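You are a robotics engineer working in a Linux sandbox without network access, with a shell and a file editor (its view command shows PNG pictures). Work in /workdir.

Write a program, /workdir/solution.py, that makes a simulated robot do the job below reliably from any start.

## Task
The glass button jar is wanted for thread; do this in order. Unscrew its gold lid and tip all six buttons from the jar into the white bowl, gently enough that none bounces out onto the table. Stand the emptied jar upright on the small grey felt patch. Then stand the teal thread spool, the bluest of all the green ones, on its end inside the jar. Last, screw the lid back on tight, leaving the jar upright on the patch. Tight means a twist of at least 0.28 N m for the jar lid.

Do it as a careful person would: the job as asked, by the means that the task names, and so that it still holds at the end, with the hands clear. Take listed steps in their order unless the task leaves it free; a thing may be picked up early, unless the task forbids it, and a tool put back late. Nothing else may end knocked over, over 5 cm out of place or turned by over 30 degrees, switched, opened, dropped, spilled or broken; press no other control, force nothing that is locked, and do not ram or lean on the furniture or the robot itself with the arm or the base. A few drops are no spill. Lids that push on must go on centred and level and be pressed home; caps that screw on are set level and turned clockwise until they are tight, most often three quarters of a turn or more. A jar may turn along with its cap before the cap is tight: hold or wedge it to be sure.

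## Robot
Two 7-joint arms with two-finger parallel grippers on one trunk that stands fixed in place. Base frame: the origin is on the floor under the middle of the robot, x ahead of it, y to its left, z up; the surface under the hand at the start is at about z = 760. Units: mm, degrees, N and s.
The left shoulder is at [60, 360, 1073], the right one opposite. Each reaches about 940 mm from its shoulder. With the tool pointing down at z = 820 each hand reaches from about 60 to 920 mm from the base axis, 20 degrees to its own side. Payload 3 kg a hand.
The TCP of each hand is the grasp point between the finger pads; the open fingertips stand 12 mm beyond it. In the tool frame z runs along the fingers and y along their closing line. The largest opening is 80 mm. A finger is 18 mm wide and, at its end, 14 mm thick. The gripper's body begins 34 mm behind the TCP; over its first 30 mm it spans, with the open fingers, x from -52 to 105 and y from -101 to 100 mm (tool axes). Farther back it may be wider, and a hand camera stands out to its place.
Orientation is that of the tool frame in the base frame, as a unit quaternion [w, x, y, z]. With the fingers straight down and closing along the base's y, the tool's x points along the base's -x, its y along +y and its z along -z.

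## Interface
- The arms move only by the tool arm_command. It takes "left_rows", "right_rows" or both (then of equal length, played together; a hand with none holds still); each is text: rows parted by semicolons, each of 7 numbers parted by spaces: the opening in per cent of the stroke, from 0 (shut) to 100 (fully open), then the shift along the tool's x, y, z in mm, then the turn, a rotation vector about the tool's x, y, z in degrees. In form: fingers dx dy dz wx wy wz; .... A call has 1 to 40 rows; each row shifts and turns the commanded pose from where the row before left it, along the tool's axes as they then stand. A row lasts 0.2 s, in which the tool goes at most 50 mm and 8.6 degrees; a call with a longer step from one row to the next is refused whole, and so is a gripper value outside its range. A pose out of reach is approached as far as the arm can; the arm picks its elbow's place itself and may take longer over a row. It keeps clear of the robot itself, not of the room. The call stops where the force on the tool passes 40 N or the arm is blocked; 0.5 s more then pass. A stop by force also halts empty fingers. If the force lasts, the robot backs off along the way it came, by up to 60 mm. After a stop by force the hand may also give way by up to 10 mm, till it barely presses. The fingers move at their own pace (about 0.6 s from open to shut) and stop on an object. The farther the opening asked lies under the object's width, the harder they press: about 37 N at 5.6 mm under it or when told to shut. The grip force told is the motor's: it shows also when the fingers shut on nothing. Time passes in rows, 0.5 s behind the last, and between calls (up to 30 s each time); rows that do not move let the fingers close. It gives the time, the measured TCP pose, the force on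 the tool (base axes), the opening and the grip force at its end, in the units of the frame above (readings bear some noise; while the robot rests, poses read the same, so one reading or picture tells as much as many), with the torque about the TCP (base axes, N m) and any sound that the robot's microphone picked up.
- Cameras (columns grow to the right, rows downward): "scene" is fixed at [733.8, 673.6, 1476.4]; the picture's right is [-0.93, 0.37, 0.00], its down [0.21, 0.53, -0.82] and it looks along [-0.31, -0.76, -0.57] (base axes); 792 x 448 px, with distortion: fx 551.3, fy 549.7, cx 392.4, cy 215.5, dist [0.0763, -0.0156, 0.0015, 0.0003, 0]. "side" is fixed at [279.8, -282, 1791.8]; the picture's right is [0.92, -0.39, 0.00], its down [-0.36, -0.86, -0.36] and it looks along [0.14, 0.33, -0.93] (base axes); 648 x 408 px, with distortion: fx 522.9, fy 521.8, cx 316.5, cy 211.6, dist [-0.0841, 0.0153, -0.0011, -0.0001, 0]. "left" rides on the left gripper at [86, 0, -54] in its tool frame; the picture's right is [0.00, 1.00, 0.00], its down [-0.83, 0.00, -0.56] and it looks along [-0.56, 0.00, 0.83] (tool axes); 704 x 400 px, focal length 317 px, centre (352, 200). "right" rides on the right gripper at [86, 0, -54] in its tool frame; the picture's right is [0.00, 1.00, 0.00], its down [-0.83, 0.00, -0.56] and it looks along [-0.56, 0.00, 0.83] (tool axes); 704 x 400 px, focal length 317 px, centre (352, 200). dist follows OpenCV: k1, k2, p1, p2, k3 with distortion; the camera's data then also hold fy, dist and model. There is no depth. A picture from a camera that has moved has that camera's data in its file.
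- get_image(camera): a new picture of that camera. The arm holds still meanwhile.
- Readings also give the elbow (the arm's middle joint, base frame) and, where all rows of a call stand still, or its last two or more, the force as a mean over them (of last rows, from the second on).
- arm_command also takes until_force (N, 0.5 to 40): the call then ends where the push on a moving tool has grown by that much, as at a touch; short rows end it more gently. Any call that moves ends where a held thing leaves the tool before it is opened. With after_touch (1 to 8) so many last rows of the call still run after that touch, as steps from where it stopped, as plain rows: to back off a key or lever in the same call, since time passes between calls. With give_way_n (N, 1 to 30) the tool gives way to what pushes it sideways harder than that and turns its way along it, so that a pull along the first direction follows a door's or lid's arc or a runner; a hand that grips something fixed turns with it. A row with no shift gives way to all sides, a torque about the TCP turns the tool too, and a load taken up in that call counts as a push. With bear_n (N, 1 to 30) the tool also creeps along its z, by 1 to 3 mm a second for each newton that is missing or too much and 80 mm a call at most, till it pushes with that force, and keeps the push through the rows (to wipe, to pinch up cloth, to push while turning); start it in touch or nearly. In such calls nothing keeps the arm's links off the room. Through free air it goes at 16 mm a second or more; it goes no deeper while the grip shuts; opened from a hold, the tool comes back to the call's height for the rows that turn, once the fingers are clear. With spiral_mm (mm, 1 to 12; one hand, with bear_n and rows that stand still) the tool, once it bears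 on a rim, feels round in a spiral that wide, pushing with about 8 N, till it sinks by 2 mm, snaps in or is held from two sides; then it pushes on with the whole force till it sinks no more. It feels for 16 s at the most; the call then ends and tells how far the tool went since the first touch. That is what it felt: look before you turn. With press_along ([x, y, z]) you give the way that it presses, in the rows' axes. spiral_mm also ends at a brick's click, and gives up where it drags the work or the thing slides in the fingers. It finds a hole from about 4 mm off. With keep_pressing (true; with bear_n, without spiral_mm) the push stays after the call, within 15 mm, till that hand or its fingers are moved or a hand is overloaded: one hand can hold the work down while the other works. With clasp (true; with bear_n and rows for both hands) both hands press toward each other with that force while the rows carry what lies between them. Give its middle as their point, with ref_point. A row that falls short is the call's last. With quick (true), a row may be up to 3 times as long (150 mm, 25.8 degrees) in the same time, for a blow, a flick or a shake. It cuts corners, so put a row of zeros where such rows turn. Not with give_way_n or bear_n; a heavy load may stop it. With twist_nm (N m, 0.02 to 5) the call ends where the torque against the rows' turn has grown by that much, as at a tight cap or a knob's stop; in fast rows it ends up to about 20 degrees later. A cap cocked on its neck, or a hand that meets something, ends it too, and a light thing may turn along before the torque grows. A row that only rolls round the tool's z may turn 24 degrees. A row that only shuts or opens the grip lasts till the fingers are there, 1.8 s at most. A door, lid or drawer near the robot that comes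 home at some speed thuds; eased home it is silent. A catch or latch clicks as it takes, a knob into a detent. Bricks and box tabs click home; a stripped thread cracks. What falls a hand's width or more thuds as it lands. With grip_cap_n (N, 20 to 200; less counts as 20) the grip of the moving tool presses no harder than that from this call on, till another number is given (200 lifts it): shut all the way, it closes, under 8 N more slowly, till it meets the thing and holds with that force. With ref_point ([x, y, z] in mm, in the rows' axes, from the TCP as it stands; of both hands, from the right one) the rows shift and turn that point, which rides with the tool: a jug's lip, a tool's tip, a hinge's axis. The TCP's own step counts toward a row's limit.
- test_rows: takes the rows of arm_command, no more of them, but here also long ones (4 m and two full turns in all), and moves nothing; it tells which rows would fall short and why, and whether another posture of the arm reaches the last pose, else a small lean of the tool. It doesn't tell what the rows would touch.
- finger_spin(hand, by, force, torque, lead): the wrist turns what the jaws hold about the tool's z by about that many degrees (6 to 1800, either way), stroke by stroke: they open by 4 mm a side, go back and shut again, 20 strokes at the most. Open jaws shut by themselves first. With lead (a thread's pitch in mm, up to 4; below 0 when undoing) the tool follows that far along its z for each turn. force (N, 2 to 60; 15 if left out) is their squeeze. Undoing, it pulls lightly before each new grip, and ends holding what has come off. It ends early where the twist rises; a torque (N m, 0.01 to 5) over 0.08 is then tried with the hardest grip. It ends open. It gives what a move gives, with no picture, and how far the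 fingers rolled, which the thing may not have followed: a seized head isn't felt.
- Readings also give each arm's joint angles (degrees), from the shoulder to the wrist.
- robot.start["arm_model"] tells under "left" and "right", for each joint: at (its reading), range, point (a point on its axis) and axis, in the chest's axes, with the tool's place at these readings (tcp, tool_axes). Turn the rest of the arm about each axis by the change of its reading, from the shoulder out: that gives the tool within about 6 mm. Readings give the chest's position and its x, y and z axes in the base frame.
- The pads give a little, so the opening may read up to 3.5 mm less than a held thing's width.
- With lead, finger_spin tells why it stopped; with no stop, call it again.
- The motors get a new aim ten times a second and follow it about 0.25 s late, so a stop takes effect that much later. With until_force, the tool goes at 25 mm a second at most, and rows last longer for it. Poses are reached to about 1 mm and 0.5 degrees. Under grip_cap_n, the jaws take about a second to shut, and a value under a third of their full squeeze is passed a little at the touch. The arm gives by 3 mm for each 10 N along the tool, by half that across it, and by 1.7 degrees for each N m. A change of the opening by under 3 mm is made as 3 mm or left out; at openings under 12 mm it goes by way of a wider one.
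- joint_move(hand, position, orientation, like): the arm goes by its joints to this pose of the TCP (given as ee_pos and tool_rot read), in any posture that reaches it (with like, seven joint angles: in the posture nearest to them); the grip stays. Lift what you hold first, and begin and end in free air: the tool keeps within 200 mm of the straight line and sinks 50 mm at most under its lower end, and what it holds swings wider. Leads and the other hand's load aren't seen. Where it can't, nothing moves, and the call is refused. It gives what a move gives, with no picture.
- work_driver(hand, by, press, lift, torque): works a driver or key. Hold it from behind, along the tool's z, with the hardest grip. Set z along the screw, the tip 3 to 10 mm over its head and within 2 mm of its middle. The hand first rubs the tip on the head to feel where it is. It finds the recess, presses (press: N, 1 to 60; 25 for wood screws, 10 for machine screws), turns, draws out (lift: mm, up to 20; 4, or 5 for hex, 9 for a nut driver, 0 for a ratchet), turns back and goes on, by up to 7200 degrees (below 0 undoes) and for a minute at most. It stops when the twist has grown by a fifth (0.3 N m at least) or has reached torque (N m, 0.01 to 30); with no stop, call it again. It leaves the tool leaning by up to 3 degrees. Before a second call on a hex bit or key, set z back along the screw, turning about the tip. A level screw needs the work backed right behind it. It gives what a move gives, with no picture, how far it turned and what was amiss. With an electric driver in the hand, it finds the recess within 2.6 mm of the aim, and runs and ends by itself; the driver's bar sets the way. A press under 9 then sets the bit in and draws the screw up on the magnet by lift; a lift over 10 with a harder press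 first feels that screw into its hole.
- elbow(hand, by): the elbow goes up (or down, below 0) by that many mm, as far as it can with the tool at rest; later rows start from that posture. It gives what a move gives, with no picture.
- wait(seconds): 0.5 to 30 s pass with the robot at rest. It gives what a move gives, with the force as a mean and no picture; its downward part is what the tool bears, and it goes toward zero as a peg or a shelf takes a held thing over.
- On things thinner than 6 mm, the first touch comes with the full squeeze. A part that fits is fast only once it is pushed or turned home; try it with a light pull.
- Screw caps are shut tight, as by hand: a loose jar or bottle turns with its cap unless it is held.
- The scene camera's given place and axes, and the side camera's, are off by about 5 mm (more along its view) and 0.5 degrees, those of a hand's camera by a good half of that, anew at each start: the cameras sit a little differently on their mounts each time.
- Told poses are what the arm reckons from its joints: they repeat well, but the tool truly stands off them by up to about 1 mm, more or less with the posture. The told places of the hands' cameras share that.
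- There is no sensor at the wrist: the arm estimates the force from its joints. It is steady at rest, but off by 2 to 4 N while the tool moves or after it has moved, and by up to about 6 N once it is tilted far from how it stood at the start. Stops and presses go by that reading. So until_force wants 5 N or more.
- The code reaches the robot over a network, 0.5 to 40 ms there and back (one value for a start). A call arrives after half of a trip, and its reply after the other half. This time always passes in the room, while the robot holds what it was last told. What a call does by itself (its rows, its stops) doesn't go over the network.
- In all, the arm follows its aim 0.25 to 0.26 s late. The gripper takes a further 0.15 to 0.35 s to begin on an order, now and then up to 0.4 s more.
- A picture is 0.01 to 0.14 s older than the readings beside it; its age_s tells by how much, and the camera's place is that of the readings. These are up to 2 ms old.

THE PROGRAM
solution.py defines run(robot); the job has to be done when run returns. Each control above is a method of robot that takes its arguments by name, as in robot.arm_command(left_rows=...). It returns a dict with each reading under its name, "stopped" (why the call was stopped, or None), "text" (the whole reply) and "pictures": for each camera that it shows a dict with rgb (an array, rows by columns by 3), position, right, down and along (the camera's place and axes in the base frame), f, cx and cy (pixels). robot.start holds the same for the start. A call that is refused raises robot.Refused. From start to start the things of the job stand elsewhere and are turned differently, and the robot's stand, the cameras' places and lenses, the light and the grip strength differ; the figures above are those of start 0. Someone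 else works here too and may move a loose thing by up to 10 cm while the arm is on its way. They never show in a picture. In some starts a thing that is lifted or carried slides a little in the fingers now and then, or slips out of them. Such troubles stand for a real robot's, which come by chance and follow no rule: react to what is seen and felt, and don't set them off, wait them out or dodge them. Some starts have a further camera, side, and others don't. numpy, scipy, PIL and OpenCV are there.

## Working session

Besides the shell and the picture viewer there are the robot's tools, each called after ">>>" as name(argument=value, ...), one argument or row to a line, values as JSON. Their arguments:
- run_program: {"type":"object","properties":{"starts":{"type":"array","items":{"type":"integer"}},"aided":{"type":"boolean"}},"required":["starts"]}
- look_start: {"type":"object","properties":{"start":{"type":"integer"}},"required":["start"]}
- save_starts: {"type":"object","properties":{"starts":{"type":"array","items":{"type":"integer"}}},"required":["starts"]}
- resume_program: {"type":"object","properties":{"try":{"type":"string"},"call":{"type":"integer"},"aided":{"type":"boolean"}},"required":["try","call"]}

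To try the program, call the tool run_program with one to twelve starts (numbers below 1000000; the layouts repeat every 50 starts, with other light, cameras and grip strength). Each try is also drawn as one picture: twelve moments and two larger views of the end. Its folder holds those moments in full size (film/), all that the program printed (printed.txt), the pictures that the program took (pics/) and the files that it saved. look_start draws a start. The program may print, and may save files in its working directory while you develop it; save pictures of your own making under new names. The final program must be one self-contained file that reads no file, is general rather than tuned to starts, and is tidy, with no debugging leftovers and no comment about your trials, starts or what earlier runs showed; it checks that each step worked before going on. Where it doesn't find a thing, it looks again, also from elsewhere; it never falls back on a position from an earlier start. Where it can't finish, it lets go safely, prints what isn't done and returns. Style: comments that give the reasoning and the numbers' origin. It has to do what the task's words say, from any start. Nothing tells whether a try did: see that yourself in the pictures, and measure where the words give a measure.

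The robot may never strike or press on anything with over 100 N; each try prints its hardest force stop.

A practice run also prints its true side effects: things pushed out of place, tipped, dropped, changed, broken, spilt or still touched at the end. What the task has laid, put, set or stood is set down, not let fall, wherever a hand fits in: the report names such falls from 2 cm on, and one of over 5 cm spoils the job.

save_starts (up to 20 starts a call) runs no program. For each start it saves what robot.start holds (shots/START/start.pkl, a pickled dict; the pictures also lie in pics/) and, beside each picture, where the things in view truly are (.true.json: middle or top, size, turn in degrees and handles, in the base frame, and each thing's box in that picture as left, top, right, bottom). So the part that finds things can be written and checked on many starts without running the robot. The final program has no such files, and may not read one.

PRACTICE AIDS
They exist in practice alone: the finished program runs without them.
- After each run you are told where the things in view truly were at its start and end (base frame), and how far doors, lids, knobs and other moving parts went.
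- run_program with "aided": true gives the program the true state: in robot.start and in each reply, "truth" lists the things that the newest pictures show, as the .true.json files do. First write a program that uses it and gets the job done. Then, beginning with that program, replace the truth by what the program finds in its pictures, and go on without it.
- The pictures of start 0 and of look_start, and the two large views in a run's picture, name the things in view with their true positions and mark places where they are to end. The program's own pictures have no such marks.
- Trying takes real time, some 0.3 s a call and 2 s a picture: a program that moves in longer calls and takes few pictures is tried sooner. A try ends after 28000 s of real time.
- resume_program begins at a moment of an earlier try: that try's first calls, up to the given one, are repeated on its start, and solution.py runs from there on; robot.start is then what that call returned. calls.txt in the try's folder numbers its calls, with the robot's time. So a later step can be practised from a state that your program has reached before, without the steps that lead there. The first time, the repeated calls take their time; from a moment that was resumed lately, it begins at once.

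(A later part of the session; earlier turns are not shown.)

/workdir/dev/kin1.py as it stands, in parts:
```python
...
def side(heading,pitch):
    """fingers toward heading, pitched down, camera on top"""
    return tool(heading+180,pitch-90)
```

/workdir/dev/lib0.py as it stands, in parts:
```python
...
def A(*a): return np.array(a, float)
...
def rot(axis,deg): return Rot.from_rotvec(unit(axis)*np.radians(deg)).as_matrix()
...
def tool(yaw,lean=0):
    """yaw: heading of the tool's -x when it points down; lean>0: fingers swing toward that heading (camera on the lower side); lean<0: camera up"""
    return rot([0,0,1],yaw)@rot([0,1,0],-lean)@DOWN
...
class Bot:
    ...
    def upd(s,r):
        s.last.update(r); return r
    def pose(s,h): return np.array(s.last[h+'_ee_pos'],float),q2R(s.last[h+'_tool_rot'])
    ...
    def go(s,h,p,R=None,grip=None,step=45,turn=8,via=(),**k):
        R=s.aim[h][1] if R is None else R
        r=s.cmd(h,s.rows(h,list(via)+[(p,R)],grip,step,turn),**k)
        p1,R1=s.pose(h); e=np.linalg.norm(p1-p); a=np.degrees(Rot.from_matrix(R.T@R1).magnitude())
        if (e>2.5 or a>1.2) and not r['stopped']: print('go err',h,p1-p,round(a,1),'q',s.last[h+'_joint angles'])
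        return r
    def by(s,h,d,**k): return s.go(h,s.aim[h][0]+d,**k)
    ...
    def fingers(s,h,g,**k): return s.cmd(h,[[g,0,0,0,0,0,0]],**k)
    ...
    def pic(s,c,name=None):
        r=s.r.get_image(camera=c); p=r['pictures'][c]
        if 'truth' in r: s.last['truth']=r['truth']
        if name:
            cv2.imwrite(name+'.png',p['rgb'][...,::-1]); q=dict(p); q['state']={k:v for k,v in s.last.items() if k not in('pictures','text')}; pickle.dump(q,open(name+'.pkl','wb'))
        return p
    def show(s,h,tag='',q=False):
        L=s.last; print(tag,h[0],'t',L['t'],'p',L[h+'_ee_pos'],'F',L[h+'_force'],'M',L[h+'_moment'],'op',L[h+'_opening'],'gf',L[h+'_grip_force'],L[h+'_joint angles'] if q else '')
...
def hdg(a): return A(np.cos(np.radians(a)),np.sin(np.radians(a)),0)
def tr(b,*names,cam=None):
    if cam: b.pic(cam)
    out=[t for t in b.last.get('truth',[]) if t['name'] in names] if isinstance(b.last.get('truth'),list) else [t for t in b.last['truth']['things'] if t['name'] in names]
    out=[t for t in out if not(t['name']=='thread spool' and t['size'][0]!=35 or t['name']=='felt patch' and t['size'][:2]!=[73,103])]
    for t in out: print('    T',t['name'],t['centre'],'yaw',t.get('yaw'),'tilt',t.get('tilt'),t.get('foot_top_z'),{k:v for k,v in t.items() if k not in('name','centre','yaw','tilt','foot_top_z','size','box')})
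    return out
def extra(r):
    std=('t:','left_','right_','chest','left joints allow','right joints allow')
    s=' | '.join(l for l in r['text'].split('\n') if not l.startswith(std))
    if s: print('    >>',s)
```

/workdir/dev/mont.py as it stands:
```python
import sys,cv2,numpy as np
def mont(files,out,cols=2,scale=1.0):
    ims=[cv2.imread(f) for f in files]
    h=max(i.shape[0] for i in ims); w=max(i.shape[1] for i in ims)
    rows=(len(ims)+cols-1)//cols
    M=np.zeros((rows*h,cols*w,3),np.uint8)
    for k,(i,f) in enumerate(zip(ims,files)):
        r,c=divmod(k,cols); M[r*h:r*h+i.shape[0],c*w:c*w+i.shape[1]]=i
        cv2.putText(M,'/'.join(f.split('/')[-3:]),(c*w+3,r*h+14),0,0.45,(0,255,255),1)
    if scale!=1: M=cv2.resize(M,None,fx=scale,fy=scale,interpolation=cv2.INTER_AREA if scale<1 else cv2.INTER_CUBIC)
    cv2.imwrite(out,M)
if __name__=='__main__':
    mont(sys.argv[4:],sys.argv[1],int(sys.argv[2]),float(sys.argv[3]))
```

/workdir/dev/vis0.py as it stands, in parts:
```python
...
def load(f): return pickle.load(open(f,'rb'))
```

>>> resume_program(
  try="008_start0",
  call=64,
  aided=true,
)

```text
start 0: the program ran to its end; ended at 159 s after 33 calls; force stops 0; side effects: button jar is still touched; picture: runs/011_start0/film.png
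truly, at the start (base frame, mm): button jar middle [430.0, 71.0, 809.0], turned -178.0 degrees; damping bowl middle [607.0, -220.0, 786.0], turned -13.0 degrees; button middle [416.0, 70.0, 766.0], turned -178.0 degrees; button middle [437.0, 59.0, 766.0], turned -138.0 degrees; button middle [436.0, 83.0, 766.0], turned -98.0 degrees; button middle [424.0, 59.0, 769.0], turned -58.0 degrees; button middle [444.0, 71.0, 769.0], turned -18.0 degrees; button middle [423.0, 83.0, 769.0], turned 22.0 degrees; felt patch middle [375.0, 200.0, 761.0], turned -65.0 degrees; thread spool middle [858.0, 39.0, 778.0], turned 31.0 degrees; jar lid middle [430.0, 71.0, 854.0], turned -178.0 degrees; snap press lever middle [862.0, -310.0, 1070.0], turned to -0.0 degrees (shut 0.0, open 32.0); moss green thread spool middle [668.0, 178.0, 775.0], turned 34.0 degrees; lint roller middle [719.0, 296.0, 785.0], turned 1.0 degrees; forest green thread spool middle [696.0, 195.0, 775.0], turned 33.0 degrees; tailors chalk middle [652.0, -370.0, 763.0], turned -70.0 degrees
truly, at the end (base frame, mm): button jar middle [374.0, 200.0, 813.0], turned 177.0 degrees; damping bowl middle [607.0, -220.0, 786.0], turned -13.0 degrees; button middle [590.0, -223.0, 772.0], turned 128.0 degrees; button middle [594.0, -218.0, 769.0], turned 15.0 degrees; button middle [618.0, -204.0, 776.0], turned -158.0 degrees; button middle [619.0, -233.0, 769.0], turned -1.0 degrees; button middle [612.0, -208.0, 772.0], turned -135.0 degrees; felt patch middle [373.0, 189.0, 761.0], turned -65.0 degrees; thread spool middle [538.0, 314.0, 788.0], turned -66.0 degrees; jar lid middle [518.0, 229.0, 767.0], turned 120.0 degrees; felt patch middle [671.0, 385.0, 761.0], turned -85.0 degrees; lint roller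 middle [719.0, 296.0, 785.0], turned 1.0 degrees; power switch middle [706.0, 561.0, 796.0], slid to 0.0 (shut 0.0, open 22.0); moss green thread spool middle [668.0, 178.0, 775.0], turned 34.0 degrees; lint roller drum middle [778.0, 297.0, 785.0], turned to 0.0 degrees (shut 0.0, open 360.0); forest green thread spool middle [696.0, 195.0, 775.0], turned 33.0 degrees
truly, parts that move: snap press lever turns from 0 (shut) to 32 (open) degrees: -0 at the start, -0 to -0 on the way, -0 at the end; lint roller drum turns from 0 (shut) to 360 (open) degrees: 0 at the start, 0 to 0 on the way, 0 at the end; power switch slides from 0 (shut) to 22 (open) mm: 0 at the start, 0 to 0 on the way, 0 at the end
jm l t 113.1 p [818.3, 85.4, 927.1] F [1.9, -0.2, 0.1] M [-0.01, 0.15, -0.01] op 0.0 gf 28.8 [39.1, 50.4, -31.2, 77.6, 70.1, 46.2, 97.6]
 l t 115.0 p [848.4, 32.8, 816.1] F [1.8, -1.4, 0.5] M [0.02, 0.06, -0.1] op 0.0 gf 29.0 [34.0, 71.5, -26.0, 54.2, 70.4, 42.3, 103.5]
STOP left stopped in row 10 (left hand): the force on the tool changed by as much as was asked; the commanded pose now l
touch l t 117.5 p [848.4, 33.0, 810.1] F [0.9, -1.2, 1.6] M [0.06, 0.08, 0.07] op 0.0 gf 28.4 
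[848.28  33.2  795.1 ]
go err left [-1.92 -0.46  1.7 ] 0.6 q [22.1, 86.5, -18.7, 25.3, 54.5, 47.4, 115.9]
rolled l t 121.7 p [884.2, 55.2, 810.0] F [0.5, -0.7, 3.5] M [0.24, 0.12, -0.07] op 0.0 gf 28.5 [22.1, 86.5, -18.7, 25.3, 54.5, 47.4, 115.9]
    T thread spool [879.0, 54.0, 778.0] yaw 31.0 tilt 90 [754.0, 802.0] {}
STOP left stopped in row 13 (left hand): the force on the tool changed by as much as was asked; the commanded pose now l
down l t 129.0 p [875.4, 56.2, 785.3] F [1.0, -0.1, 1.7] M [0.14, 0.08, 0.11] op 41.6 gf 0.1 [22.3, 82.4, -12.4, 35.3, 51.7, 42.3, 111.3]
grip l t 130.6 p [876.1, 56.5, 785.1] F [1.8, -0.8, -0.1] M [-0.01, 0.2, -0.15] op 34.6 gf 37.0 
    T thread spool [856.0, 89.0, 830.0] yaw 31.0 tilt 90 [806.0, 854.0] {}
go err left [ 0.  -1.4  4.7] 0.4 q [4.8, 25.3, -9.1, 132.1, 63.3, 46.1, 31.8]
STOP left stopped in row 3 (left hand): the force on the tool changed by as much as was asked; the commanded pose now li
    T thread spool [539.0, 326.0, 778.0] yaw 0.0 tilt 90 [754.0, 802.0] {}
grip l t 145.9 p [537.9, 315.7, 778.8] F [0.2, -2.8, -0.4] M [0.21, 0.09, 0.06] op 34.6 gf 37.1 [41.9, 28.6, -30.9, 137.7, -1.0, 21.4, 104.9]
 l t 150.7 p [539.8, 329.6, 898.8] F [2.0, -0.4, -0.7] M [0.01, 0.0, 0.0] op 34.8 gf 36.8 [3.7, 27.0, -23.7, 126.0, 72.8, 93.7, 24.6]
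    T thread spool [540.0, 320.0, 797.0] yaw -60.0 tilt 14 [764.0, 830.0] {}
STOP left stopped in row 12 (left hand): the force on the tool changed by as much as was asked; the commanded pose now l
set l t 155.1 p [539.3, 329.8, 800.2] F [2.5, 0.3, -0.3] M [-0.1, -0.01, 0.12] op 34.8 gf 37.0 
    T thread spool [538.0, 314.0, 788.0] yaw -66.0 tilt 0 [760.0, 816.0] {}
```

```bash
cd /workdir; grep -n "T thread" runs/007_start2/printed.txt | head; grep -n "felt" runs/008_start0/printed.txt; tail -8 runs/011_start0/calls.txt | cut -c1-150; ls runs/011_start0; python dev/mont.py /tmp/m.png 2 0.8 runs/011_start0/{above,lifted,upr,stood}.png
```

```text
7:    T thread spool [728.0, 151.0, 778.0] yaw 31.0 tilt 90 [756.0, 799.0] {}
8:    T thread spool [728.0, 151.0, 778.0] yaw 31.0 tilt 90 [756.0, 799.0] {}
11:    T thread spool [729.0, 151.0, 838.0] yaw 31.0 tilt 90 [816.0, 860.0] {}
13:    T thread spool [520.0, 159.0, 794.0] yaw -115.0 tilt 179 [766.0, 823.0] {}
16:    T thread spool [520.0, 161.0, 788.0] yaw -115.0 tilt 180 [760.0, 816.0] {}
19:    T thread spool [520.0, 163.0, 830.0] yaw -115.0 tilt 178 [801.0, 858.0] {}
20:    T thread spool [520.0, 162.0, 788.0] yaw -116.0 tilt 180 [760.0, 816.0] {}
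46:felt r t 107.5 p [376.1, 193.4, 814.3] F [-1.3, -3.4, -0.3] M [0.06, -0.29, -0.49] op 61.6 gf 33.0 [50.0, 42.3, -2.7, 118.0, 124.7, 74.0, 17.6]
48:    T felt patch [375.0, 200.0, 761.0] yaw -65.0 tilt 0 [760.0, 763.0] {}
90 150.7 s arm_command
91 152.2 s arm_command
92 152.2 s get_image
93 155.1 s arm_command
94 156.2 s arm_command
95 158.3 s arm_command
96 158.3 s get_image
97 159.5 s arm_command
above.pkl
above.png
calls.txt
film
film.png
laid.pkl
laid.png
lifted.pkl
lifted.png
pics
printed.txt
rolled.pkl
rolled.png
solution.py
stood.pkl
stood.png
upr.pkl
upr.png
```

View /tmp/m.png

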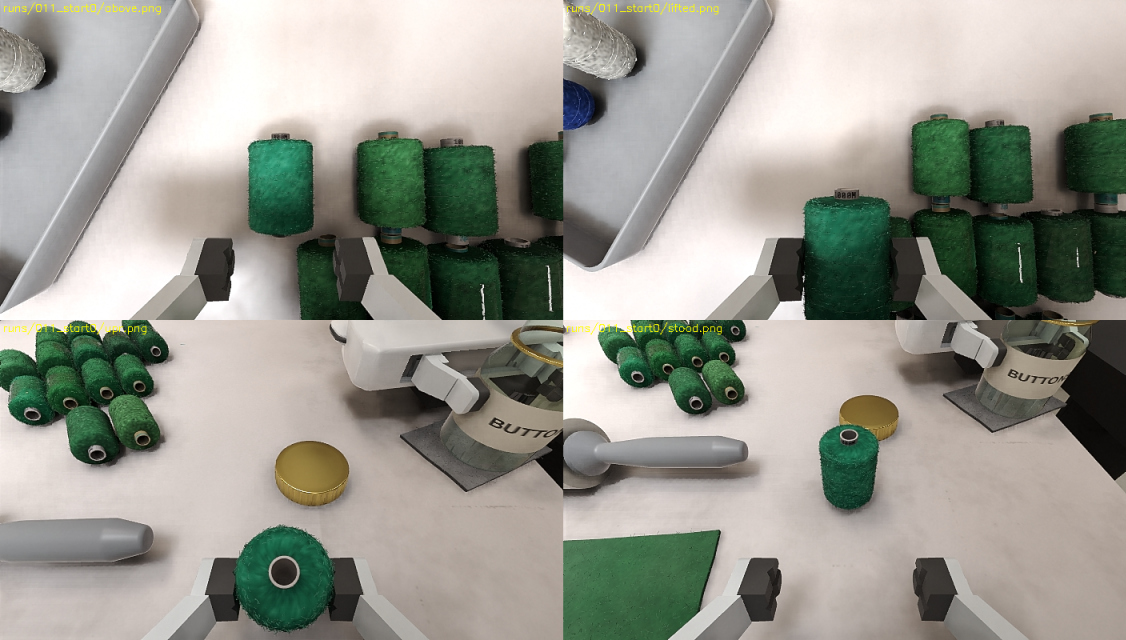

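```bash
cd /workdir; cat > dev/x8.py <<'E'
def run(robot):
    b=Bot(robot); h='left'; d=hdg(100)
    b.fingers('right',100); b.aim['right']=b.pose('right'); b.by('right',-d*70,step=15); b.pic('right','free'); t=tr(b,'button jar','felt patch')
    J=np.array(t[0]['centre']); J[2]=0
    P=A(538,314,0); R=tool(-80)
    b.go(h,P+Z*900,R,grip=65); b.pic(h,'top'); tr(b,'thread spool')
    b.go(h,P+Z*830,step=15); b.go(h,P+Z*(812.7+12-OVER),step=3); b.fingers(h,0); b.show(h,'grip')
    b.go(h,P+Z*940,step=20); b.pic(h,'held'); tr(b,'thread spool')
    b.go(h,J+Z*945,step=25); b.pic(h,'over'); t=tr(b,'thread spool','button jar'); b.pic('right','overR')
    S=np.array([x for x in t if x['name']=='thread spool'][0]['centre']); e=J-S; e[2]=0
    b.by(h,e); b.by(h,-Z*60,step=4,until_force=5); b.by(h,-Z*15,step=1,until_force=5); b.show(h,'in'); b.pic(h,'in'); tr(b,'thread spool'); b.pic('right','inR')
    extra(b.fingers(h,60)); b.pic('right','dropR'); tr(b,'thread spool','button jar')
    b.by(h,Z*70+hdg(-80)*80,step=20); b.pic(h,'after'); tr(b,'thread spool','button jar','felt patch')
OVER=12
E
cat dev/lib0.py dev/x8.py > solution.py
python - <<'E'
import pickle
for n in ('upr','stood'):
    s=pickle.load(open(f'/workdir/runs/011_start0/{n}.pkl','rb'))['state']
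    print(s['t'],[(t['name'],t['centre']) for t in s['truth'] if t['name'] in('felt patch','button jar')],s['right_ee_pos'],s['right_force'])
E
```

```text
152.2 [('button jar', [374.0, 200.0, 813.0]), ('felt patch', [373.0, 190.0, 761.0]), ('felt patch', [671.0, 385.0, 761.0])] [376.0, 192.1, 814.1] [-1.7, -4.4, -1.1]
158.3 [('button jar', [374.0, 200.0, 813.0]), ('felt patch', [373.0, 190.0, 761.0]), ('felt patch', [671.0, 385.0, 761.0])] [376.0, 192.0, 814.1] [-1.3, -4.5, -0.9]
```

>>> resume_program(
  try="011_start0",
  call=97,
  aided=true,
)

```text
start 0: the program ran to its end; ended at 189 s after 22 calls; force stops 0; side effects: none; picture: runs/012_start0/film.png
truly, at the start (base frame, mm): button jar middle [430.0, 71.0, 809.0], turned -178.0 degrees; damping bowl middle [607.0, -220.0, 786.0], turned -13.0 degrees; button middle [416.0, 70.0, 766.0], turned -178.0 degrees; button middle [437.0, 59.0, 766.0], turned -138.0 degrees; button middle [436.0, 83.0, 766.0], turned -98.0 degrees; button middle [424.0, 59.0, 769.0], turned -58.0 degrees; button middle [444.0, 71.0, 769.0], turned -18.0 degrees; button middle [423.0, 83.0, 769.0], turned 22.0 degrees; felt patch middle [375.0, 200.0, 761.0], turned -65.0 degrees; thread spool middle [858.0, 39.0, 778.0], turned 31.0 degrees; jar lid middle [430.0, 71.0, 854.0], turned -178.0 degrees; snap press lever middle [862.0, -310.0, 1070.0], turned to -0.0 degrees (shut 0.0, open 32.0); moss green thread spool middle [668.0, 178.0, 775.0], turned 34.0 degrees; lint roller middle [719.0, 296.0, 785.0], turned 1.0 degrees; forest green thread spool middle [696.0, 195.0, 775.0], turned 33.0 degrees; tailors chalk middle [652.0, -370.0, 763.0], turned -70.0 degrees
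truly, at the end (base frame, mm): button jar middle [374.0, 197.0, 812.0], turned 177.0 degrees; damping bowl middle [607.0, -220.0, 786.0], turned -13.0 degrees; button middle [590.0, -223.0, 772.0], turned 128.0 degrees; button middle [594.0, -218.0, 769.0], turned 15.0 degrees; button middle [618.0, -204.0, 776.0], turned -158.0 degrees; button middle [619.0, -233.0, 769.0], turned -1.0 degrees; button middle [612.0, -208.0, 772.0], turned -135.0 degrees; felt patch middle [373.0, 189.0, 761.0], turned -65.0 degrees; thread spool middle [537.0, 333.0, 788.0], turned -83.0 degrees; jar lid middle [518.0, 229.0, 767.0], turned 120.0 degrees; moss green thread spool middle [668.0, 178.0, 775.0], turned 34.0 degrees; forest green thread spool middle [701.0, 94.0, 775.0], turned 33.0 degrees; forest green thread spool middle [696.0, 195.0, 775.0], turned 33.0 degrees; taped bottle green thread spool middle [709.0, 16.0, 777.0], turned 34.0 degrees; forest green thread spool middle [728.0, 108.0, 775.0], turned 33.0 degrees; lint roller middle [719.0, 296.0, 785.0], turned 1.0 degrees
truly, parts that move: snap press lever turns from 0 (shut) to 32 (open) degrees: -0 at the start, -0 to -0 on the way, -0 at the end; lint roller drum turns from 0 (shut) to 360 (open) degrees: 0 at the start, 0 to 0 on the way, 0 at the end; power switch slides from 0 (shut) to 22 (open) mm: 0 at the start, 0 to 0 on the way, 0 at the end; stitch length dial turns from -60 (shut) to 60 (open) degrees: -20 at the start, -20 to -20 on the way, -20 at the end; handwheel turns from 0 (shut) to 360 (open) degrees: -0 at the start, -0 to -0 on the way, -0 at the end
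    T button jar [374.0, 197.0, 812.0] yaw 177.0 tilt 0 [763.0, 861.0] {}
    T felt patch [373.0, 189.0, 761.0] yaw -65.0 tilt 0 [760.0, 763.0] {}
    T thread spool [539.0, 333.0, 788.0] yaw -61.0 tilt 0 [760.0, 816.0] {}
grip l t 173.0 p [538.9, 313.5, 814.2] F [1.7, -1.0, 1.3] M [0.06, 0.12, 0.18] op 0.0 gf 28.9 
    T thread spool [537.0, 333.0, 788.0] yaw -83.0 tilt 0 [760.0, 816.0] {}
    T button jar [374.0, 197.0, 812.0] yaw 177.0 tilt 0 [763.0, 861.0] {}
    T thread spool [537.0, 333.0, 788.0] yaw -83.0 tilt 0 [760.0, 816.0] {}
in l t 185.8 p [211.1, 61.6, 871.2] F [0.2, -1.3, -0.3] M [0.15, -0.01, 0.17] op 0.0 gf 28.7 
    T thread spool [537.0, 333.0, 788.0] yaw -83.0 tilt 0 [760.0, 816.0] {}
    T button jar [374.0, 197.0, 812.0] yaw 177.0 tilt 0 [763.0, 861.0] {}
    T thread spool [537.0, 333.0, 788.0] yaw -83.0 tilt 0 [760.0, 816.0] {}
    T button jar [374.0, 197.0, 812.0] yaw 177.0 tilt 0 [763.0, 861.0] {}
    T felt patch [373.0, 189.0, 761.0] yaw -65.0 tilt 0 [760.0, 763.0] {}
    T thread spool [537.0, 333.0, 788.0] yaw -83.0 tilt 0 [760.0, 816.0] {}
```

```bash
cd /workdir; python - <<'E'
s=open('dev/x8.py').read()
s=s.replace("b.pic(h,'top'); tr(b,'thread spool')","b.pic(h,'top'); P=np.array(tr(b,'thread spool')[0]['centre']); P[2]=0")
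s=s.replace("b.go(h,P+Z*830,step=15);","b.go(h,P+Z*850,step=15); b.pic(h,'top2'); P=np.array(tr(b,'thread spool')[0]['centre']); P[2]=0; b.go(h,P+Z*835,step=15);")
open('dev/x8.py','w').write(s)
E
cat dev/lib0.py dev/x8.py > solution.py
```

```text
(no output)
```

>>> resume_program(
  try="011_start0",
  call=97,
  aided=true,
)

```text
start 0: the program ran to its end; ended at 190 s after 24 calls; force stops 0; side effects: none; picture: runs/013_start0/film.png
truly, at the start (base frame, mm): button jar middle [430.0, 71.0, 809.0], turned -178.0 degrees; damping bowl middle [607.0, -220.0, 786.0], turned -13.0 degrees; button middle [416.0, 70.0, 766.0], turned -178.0 degrees; button middle [437.0, 59.0, 766.0], turned -138.0 degrees; button middle [436.0, 83.0, 766.0], turned -98.0 degrees; button middle [424.0, 59.0, 769.0], turned -58.0 degrees; button middle [444.0, 71.0, 769.0], turned -18.0 degrees; button middle [423.0, 83.0, 769.0], turned 22.0 degrees; felt patch middle [375.0, 200.0, 761.0], turned -65.0 degrees; thread spool middle [858.0, 39.0, 778.0], turned 31.0 degrees; jar lid middle [430.0, 71.0, 854.0], turned -178.0 degrees; snap press lever middle [862.0, -310.0, 1070.0], turned to -0.0 degrees (shut 0.0, open 32.0); moss green thread spool middle [668.0, 178.0, 775.0], turned 34.0 degrees; lint roller middle [719.0, 296.0, 785.0], turned 1.0 degrees; forest green thread spool middle [696.0, 195.0, 775.0], turned 33.0 degrees; tailors chalk middle [652.0, -370.0, 763.0], turned -70.0 degrees
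truly, at the end (base frame, mm): button jar middle [374.0, 197.0, 812.0], turned 177.0 degrees; damping bowl middle [607.0, -220.0, 786.0], turned -13.0 degrees; button middle [590.0, -223.0, 772.0], turned 128.0 degrees; button middle [594.0, -218.0, 769.0], turned 15.0 degrees; button middle [618.0, -204.0, 776.0], turned -158.0 degrees; button middle [619.0, -233.0, 769.0], turned -1.0 degrees; button middle [612.0, -208.0, 772.0], turned -135.0 degrees; felt patch middle [373.0, 189.0, 761.0], turned -65.0 degrees; thread spool middle [539.0, 333.0, 788.0], turned -65.0 degrees; jar lid middle [518.0, 229.0, 767.0], turned 120.0 degrees; moss green thread spool middle [668.0, 178.0, 775.0], turned 34.0 degrees; forest green thread spool middle [701.0, 94.0, 775.0], turned 33.0 degrees; forest green thread spool middle [696.0, 195.0, 775.0], turned 33.0 degrees; taped bottle green thread spool middle [709.0, 16.0, 777.0], turned 34.0 degrees; forest green thread spool middle [728.0, 108.0, 775.0], turned 33.0 degrees; lint roller middle [719.0, 296.0, 785.0], turned 1.0 degrees
truly, parts that move: snap press lever turns from 0 (shut) to 32 (open) degrees: -0 at the start, -0 to -0 on the way, -0 at the end; power switch slides from 0 (shut) to 22 (open) mm: 0 at the start, 0 to 0 on the way, 0 at the end; lint roller drum turns from 0 (shut) to 360 (open) degrees: 0 at the start, 0 to 0 on the way, 0 at the end
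    T button jar [374.0, 197.0, 812.0] yaw 177.0 tilt 0 [763.0, 861.0] {}
    T felt patch [373.0, 189.0, 761.0] yaw -65.0 tilt 0 [760.0, 763.0] {}
    T thread spool [539.0, 333.0, 788.0] yaw -61.0 tilt 0 [760.0, 816.0] {}
    T thread spool [539.0, 333.0, 788.0] yaw -61.0 tilt 0 [760.0, 816.0] {}
grip l t 174.1 p [540.4, 332.3, 813.5] F [-0.2, -2.0, 0.1] M [0.24, 0.03, 0.12] op 34.6 gf 37.3 
STOP left stopped in row 7 (left hand): the held thing left the tool; the commanded pose is now the measured one
    T thread spool [539.0, 333.0, 788.0] yaw -65.0 tilt 0 [760.0, 816.0] {}
    T button jar [374.0, 197.0, 812.0] yaw 177.0 tilt 0 [763.0, 861.0] {}
    T thread spool [539.0, 333.0, 788.0] yaw -65.0 tilt 0 [760.0, 816.0] {}
in l t 187.2 p [209.7, 60.8, 870.7] F [0.8, -2.1, 0.3] M [0.23, 0.23, 0.16] op 0.0 gf 29.0 
    T thread spool [539.0, 333.0, 788.0] yaw -65.0 tilt 0 [760.0, 816.0] {}
    T button jar [374.0, 197.0, 812.0] yaw 177.0 tilt 0 [763.0, 861.0] {}
    T thread spool [539.0, 333.0, 788.0] yaw -65.0 tilt 0 [760.0, 816.0] {}
    T button jar [374.0, 197.0, 812.0] yaw 177.0 tilt 0 [763.0, 861.0] {}
    T felt patch [373.0, 189.0, 761.0] yaw -65.0 tilt 0 [760.0, 763.0] {}
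    T thread spool [539.0, 333.0, 788.0] yaw -65.0 tilt 0 [760.0, 816.0] {}
```

```bash
cd /workdir; sed -n 98,112p runs/013_start0/calls.txt; ls runs/013_start0/film; python - <<'E'
import pickle
for n in ('top2','held'):
    s=pickle.load(open(f'/workdir/runs/013_start0/{n}.pkl','rb'))['state']
    print(s['t'],s['left_ee_pos'],s['left_opening'],s['left_grip_force'])
E
python dev/mont.py /tmp/m.png 2 0.7 runs/013_start0/{top2,held}.png
```

```text
98 160.9 s arm_command
99 162.4 s arm_command
100 162.4 s get_image
101 168.1 s arm_command
102 168.1 s get_image
103 169.4 s arm_command
104 169.4 s get_image
105 170.4 s arm_command
106 172.5 s arm_command
107 174.1 s arm_command
108 176.1 s arm_command
109 176.1 s get_image
110 178.4 s arm_command
111 178.4 s get_image
112 178.4 s get_image
00_158s.png
01_158s.png
02_168s.png
03_168s.png
04_168s.png
05_178s.png
06_178s.png
07_188s.png
08_188s.png
09_188s.png
10_190s.png
11_190s.png
169.4 [539.6, 332.4, 851.1] 51.8 0.1
176.1 [539.6, 332.6, 941.0] 0.0 28.7
```

View /tmp/m.png

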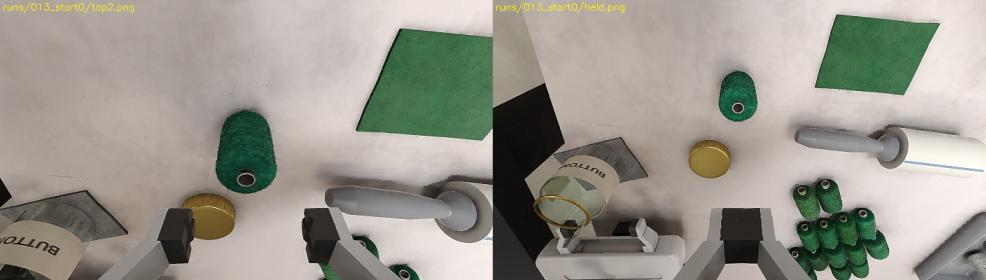

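```bash
cd /workdir; cat > dev/x8.py <<'E'
def run(robot):
    b=Bot(robot); h='left'; d=hdg(100); J=A(374,197,0); R=tool(-80)
    for k in range(4):
        b.pic(h); P=np.array(tr(b,'thread spool')[0]['centre']); P[2]=0
        b.go(h,P+Z*835,R,grip=65,step=15); b.go(h,P+Z*(812.7+12-OVER),step=3); b.fingers(h,0)
        for z in range(6):
            r=b.by(h,Z*20,step=20); b.pic(h); t=[x for x in b.last['truth'] if x['name']=='thread spool' and x['size'][0]==35][0]
            print(k,b.last['left_ee_pos'][2],b.last['left_opening'],t['centre'],t['tilt'])
            if b.last['left_opening']<20: break
        else: break
    b.go(h,J+Z*945,step=25); b.pic(h,'over'); t=tr(b,'thread spool','button jar'); b.pic('right','overR')
    S=np.array([x for x in t if x['name']=='thread spool'][0]['centre']); e=J-S; e[2]=0
    if np.linalg.norm(e)>15: return
    b.by(h,e); b.by(h,-Z*60,step=4,until_force=5); b.by(h,-Z*15,step=1,until_force=5); b.show(h,'in'); b.pic(h,'in'); tr(b,'thread spool'); b.pic('right','inR')
    extra(b.fingers(h,60)); b.pic('right','dropR'); tr(b,'thread spool','button jar')
    b.by(h,Z*70+hdg(-80)*80,step=20); b.pic(h,'after'); tr(b,'thread spool')
OVER=12
E
cat dev/lib0.py dev/x8.py > solution.py
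```

```text
(no output)
```

>>> resume_program(
  try="013_start0",
  call=104,
  aided=true,
)

```text
start 0: the program ran to its end; ended at 192 s after 28 calls; force stops 0; side effects: none; picture: runs/014_start0/film.png
truly, at the start (base frame, mm): button jar middle [430.0, 71.0, 809.0], turned -178.0 degrees; damping bowl middle [607.0, -220.0, 786.0], turned -13.0 degrees; button middle [416.0, 70.0, 766.0], turned -178.0 degrees; button middle [437.0, 59.0, 766.0], turned -138.0 degrees; button middle [436.0, 83.0, 766.0], turned -98.0 degrees; button middle [424.0, 59.0, 769.0], turned -58.0 degrees; button middle [444.0, 71.0, 769.0], turned -18.0 degrees; button middle [423.0, 83.0, 769.0], turned 22.0 degrees; felt patch middle [375.0, 200.0, 761.0], turned -65.0 degrees; thread spool middle [858.0, 39.0, 778.0], turned 31.0 degrees; jar lid middle [430.0, 71.0, 854.0], turned -178.0 degrees; snap press lever middle [862.0, -310.0, 1070.0], turned to -0.0 degrees (shut 0.0, open 32.0); moss green thread spool middle [668.0, 178.0, 775.0], turned 34.0 degrees; lint roller middle [719.0, 296.0, 785.0], turned 1.0 degrees; forest green thread spool middle [696.0, 195.0, 775.0], turned 33.0 degrees; tailors chalk middle [652.0, -370.0, 763.0], turned -70.0 degrees
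truly, at the end (base frame, mm): button jar middle [374.0, 197.0, 812.0], turned 177.0 degrees; damping bowl middle [607.0, -220.0, 786.0], turned -13.0 degrees; button middle [590.0, -223.0, 772.0], turned 128.0 degrees; button middle [594.0, -218.0, 769.0], turned 15.0 degrees; button middle [618.0, -204.0, 776.0], turned -158.0 degrees; button middle [619.0, -233.0, 769.0], turned -1.0 degrees; button middle [612.0, -208.0, 772.0], turned -135.0 degrees; felt patch middle [373.0, 189.0, 761.0], turned -65.0 degrees; thread spool middle [376.0, 197.0, 795.0], turned -63.0 degrees; jar lid middle [518.0, 229.0, 767.0], turned 120.0 degrees; moss green thread spool middle [668.0, 178.0, 775.0], turned 34.0 degrees; forest green thread spool middle [701.0, 94.0, 775.0], turned 33.0 degrees; forest green thread spool middle [696.0, 195.0, 775.0], turned 33.0 degrees; taped bottle green thread spool middle [709.0, 16.0, 777.0], turned 34.0 degrees; forest green thread spool middle [728.0, 108.0, 775.0], turned 33.0 degrees; lint roller middle [719.0, 296.0, 785.0], turned 1.0 degrees
truly, parts that move: snap press lever turns from 0 (shut) to 32 (open) degrees: -0 at the start, -0 to -0 on the way, -0 at the end; power switch slides from 0 (shut) to 22 (open) mm: 0 at the start, 0 to 0 on the way, 0 at the end; lint roller drum turns from 0 (shut) to 360 (open) degrees: 0 at the start, 0 to 0 on the way, 0 at the end
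    T thread spool [539.0, 333.0, 788.0] yaw -61.0 tilt 0 [760.0, 816.0] {}
0 832.4 34.6 [539.0, 333.0, 808.0] 0
0 851.9 34.6 [540.0, 334.0, 827.0] 0
0 872.8 34.6 [540.0, 334.0, 848.0] 0
0 893.2 34.6 [539.0, 333.0, 869.0] 0
0 912.8 34.6 [539.0, 333.0, 888.0] 0
0 933.2 34.6 [539.0, 333.0, 909.0] 0
    T button jar [374.0, 197.0, 812.0] yaw 177.0 tilt 0 [763.0, 861.0] {}
    T thread spool [374.0, 198.0, 922.0] yaw -61.0 tilt 0 [894.0, 950.0] {}
go err left [0.8 0.5 2.9] 0.2 q [28.5, -8.3, -1.1, 164.4, -0.2, 24.0, -52.7]
in l t 189.3 p [374.8, 196.5, 872.9] F [1.1, -0.7, 2.0] M [0.14, 0.05, 0.2] op 34.6 gf 37.0 
    T thread spool [375.0, 197.0, 848.0] yaw -61.0 tilt 0 [820.0, 876.0] {}
    T button jar [374.0, 197.0, 812.0] yaw 177.0 tilt 1 [763.0, 861.0] {}
    T thread spool [375.0, 197.0, 795.0] yaw -63.0 tilt 1 [767.0, 823.0] {}
    T thread spool [376.0, 197.0, 795.0] yaw -63.0 tilt 0 [767.0, 823.0] {}
```

```bash
cd /workdir
cat > dev/x8.py <<'E'
def run(robot):
    b=Bot(robot); h='left'; d=hdg(100); J=A(374,197,0); R=tool(-80)
    def sp():
        b.pic(h); return [x for x in b.last['truth'] if x['name']=='thread spool' and x['size'][0]==35][0]
    for tilt in (2,3,4,5,6,7,8):
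        P=np.array(sp()['centre']); P[2]=0
        b.go(h,P+Z*835,R,grip=65,step=15); b.go(h,P+Z*(812.7),step=3); b.fingers(h,0)
        b.by(h,Z*58,step=10); b.go(h,b.aim[h][0],R@rot([0,1,0],tilt)); t=sp()
        b.fingers(h,60); b.upd(robot.wait(seconds=1)); t2=sp(); print(tilt,t['centre'],t['tilt'],'->',t2['centre'],t2['tilt'])
        if t2['tilt']>5: break
    b.by(h,Z*100)
    b.go('right',J+Z*816-6*d,side(100,6),step=10); b.fingers('right',0); b.by('right',Z*26,step=10); b.fingers('right',100); b.by('right',-d*70,step=10); tr(b,'button jar',cam='right')
E
cat dev/lib0.py dev/kin1.py dev/x8.py > solution.py
```

```text
(no output)
```

>>> resume_program(
  try="013_start0",
  call=104,
  aided=true,
)

```text
start 0: the program ran to its end; ended at 249 s after 77 calls; force stops 0; side effects: none; picture: runs/015_start0/film.png
truly, at the start (base frame, mm): button jar middle [430.0, 71.0, 809.0], turned -178.0 degrees; damping bowl middle [607.0, -220.0, 786.0], turned -13.0 degrees; button middle [416.0, 70.0, 766.0], turned -178.0 degrees; button middle [437.0, 59.0, 766.0], turned -138.0 degrees; button middle [436.0, 83.0, 766.0], turned -98.0 degrees; button middle [424.0, 59.0, 769.0], turned -58.0 degrees; button middle [444.0, 71.0, 769.0], turned -18.0 degrees; button middle [423.0, 83.0, 769.0], turned 22.0 degrees; felt patch middle [375.0, 200.0, 761.0], turned -65.0 degrees; thread spool middle [858.0, 39.0, 778.0], turned 31.0 degrees; jar lid middle [430.0, 71.0, 854.0], turned -178.0 degrees; snap press lever middle [862.0, -310.0, 1070.0], turned to -0.0 degrees (shut 0.0, open 32.0); moss green thread spool middle [668.0, 178.0, 775.0], turned 34.0 degrees; lint roller middle [719.0, 296.0, 785.0], turned 1.0 degrees; forest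 green thread spool middle [696.0, 195.0, 775.0], turned 33.0 degrees; tailors chalk middle [652.0, -370.0, 763.0], turned -70.0 degrees
truly, at the end (base frame, mm): button jar middle [374.0, 196.0, 812.0], turned 177.0 degrees; damping bowl middle [607.0, -220.0, 786.0], turned -13.0 degrees; button middle [590.0, -223.0, 772.0], turned 128.0 degrees; button middle [594.0, -218.0, 769.0], turned 15.0 degrees; button middle [618.0, -204.0, 776.0], turned -158.0 degrees; button middle [619.0, -233.0, 769.0], turned -1.0 degrees; button middle [612.0, -208.0, 772.0], turned -135.0 degrees; felt patch middle [372.0, 189.0, 761.0], turned -66.0 degrees; thread spool middle [536.0, 369.0, 788.0], turned -62.0 degrees; jar lid middle [518.0, 229.0, 767.0], turned 120.0 degrees; felt patch middle [671.0, 385.0, 761.0], turned -85.0 degrees; lint roller middle [719.0, 296.0, 785.0], turned 1.0 degrees; moss green thread spool middle [668.0, 178.0, 775.0], turned 34.0 degrees; forest green thread spool middle [696.0, 195.0, 775.0], turned 33.0 degrees; lint roller drum middle [778.0, 297.0, 785.0], turned to 0.0 degrees (shut 0.0, open 360.0); power switch middle [706.0, 561.0, 796.0], slid to 0.0 (shut 0.0, open 22.0)
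truly, parts that move: snap press lever turns from 0 (shut) to 32 (open) degrees: -0 at the start, -0 to -0 on the way, -0 at the end; lint roller drum turns from 0 (shut) to 360 (open) degrees: 0 at the start, 0 to 0 on the way, 0 at the end; power switch slides from 0 (shut) to 22 (open) mm: 0 at the start, 0 to 0 on the way, 0 at the end
2 [539.0, 334.0, 847.0] 2 -> [540.0, 335.0, 788.0] 0
3 [540.0, 338.0, 846.0] 3 -> [540.0, 339.0, 788.0] 0
4 [540.0, 341.0, 847.0] 4 -> [539.0, 343.0, 788.0] 0
5 [539.0, 346.0, 847.0] 5 -> [539.0, 348.0, 788.0] 0
6 [539.0, 352.0, 846.0] 6 -> [538.0, 355.0, 788.0] 0
7 [538.0, 358.0, 846.0] 7 -> [537.0, 362.0, 788.0] 0
8 [537.0, 365.0, 847.0] 8 -> [536.0, 369.0, 788.0] 0
    T button jar [374.0, 196.0, 812.0] yaw 177.0 tilt 0 [763.0, 861.0] {}
```

```bash
cd /workdir
ls shots/1/pics; python dev/mont.py /tmp/m.png 4 0.5 $(for s in 1 3 5 8 12 17 22 29; do echo shots/$s/pics/000_left.png shots/$s/pics/000_right.png; done)
```

```text
000_left.json
000_left.png
000_left.true.json
000_right.json
000_right.png
000_right.true.json
000_scene.json
000_scene.png
000_scene.true.json
000_side.json
000_side.png
000_side.true.json
```

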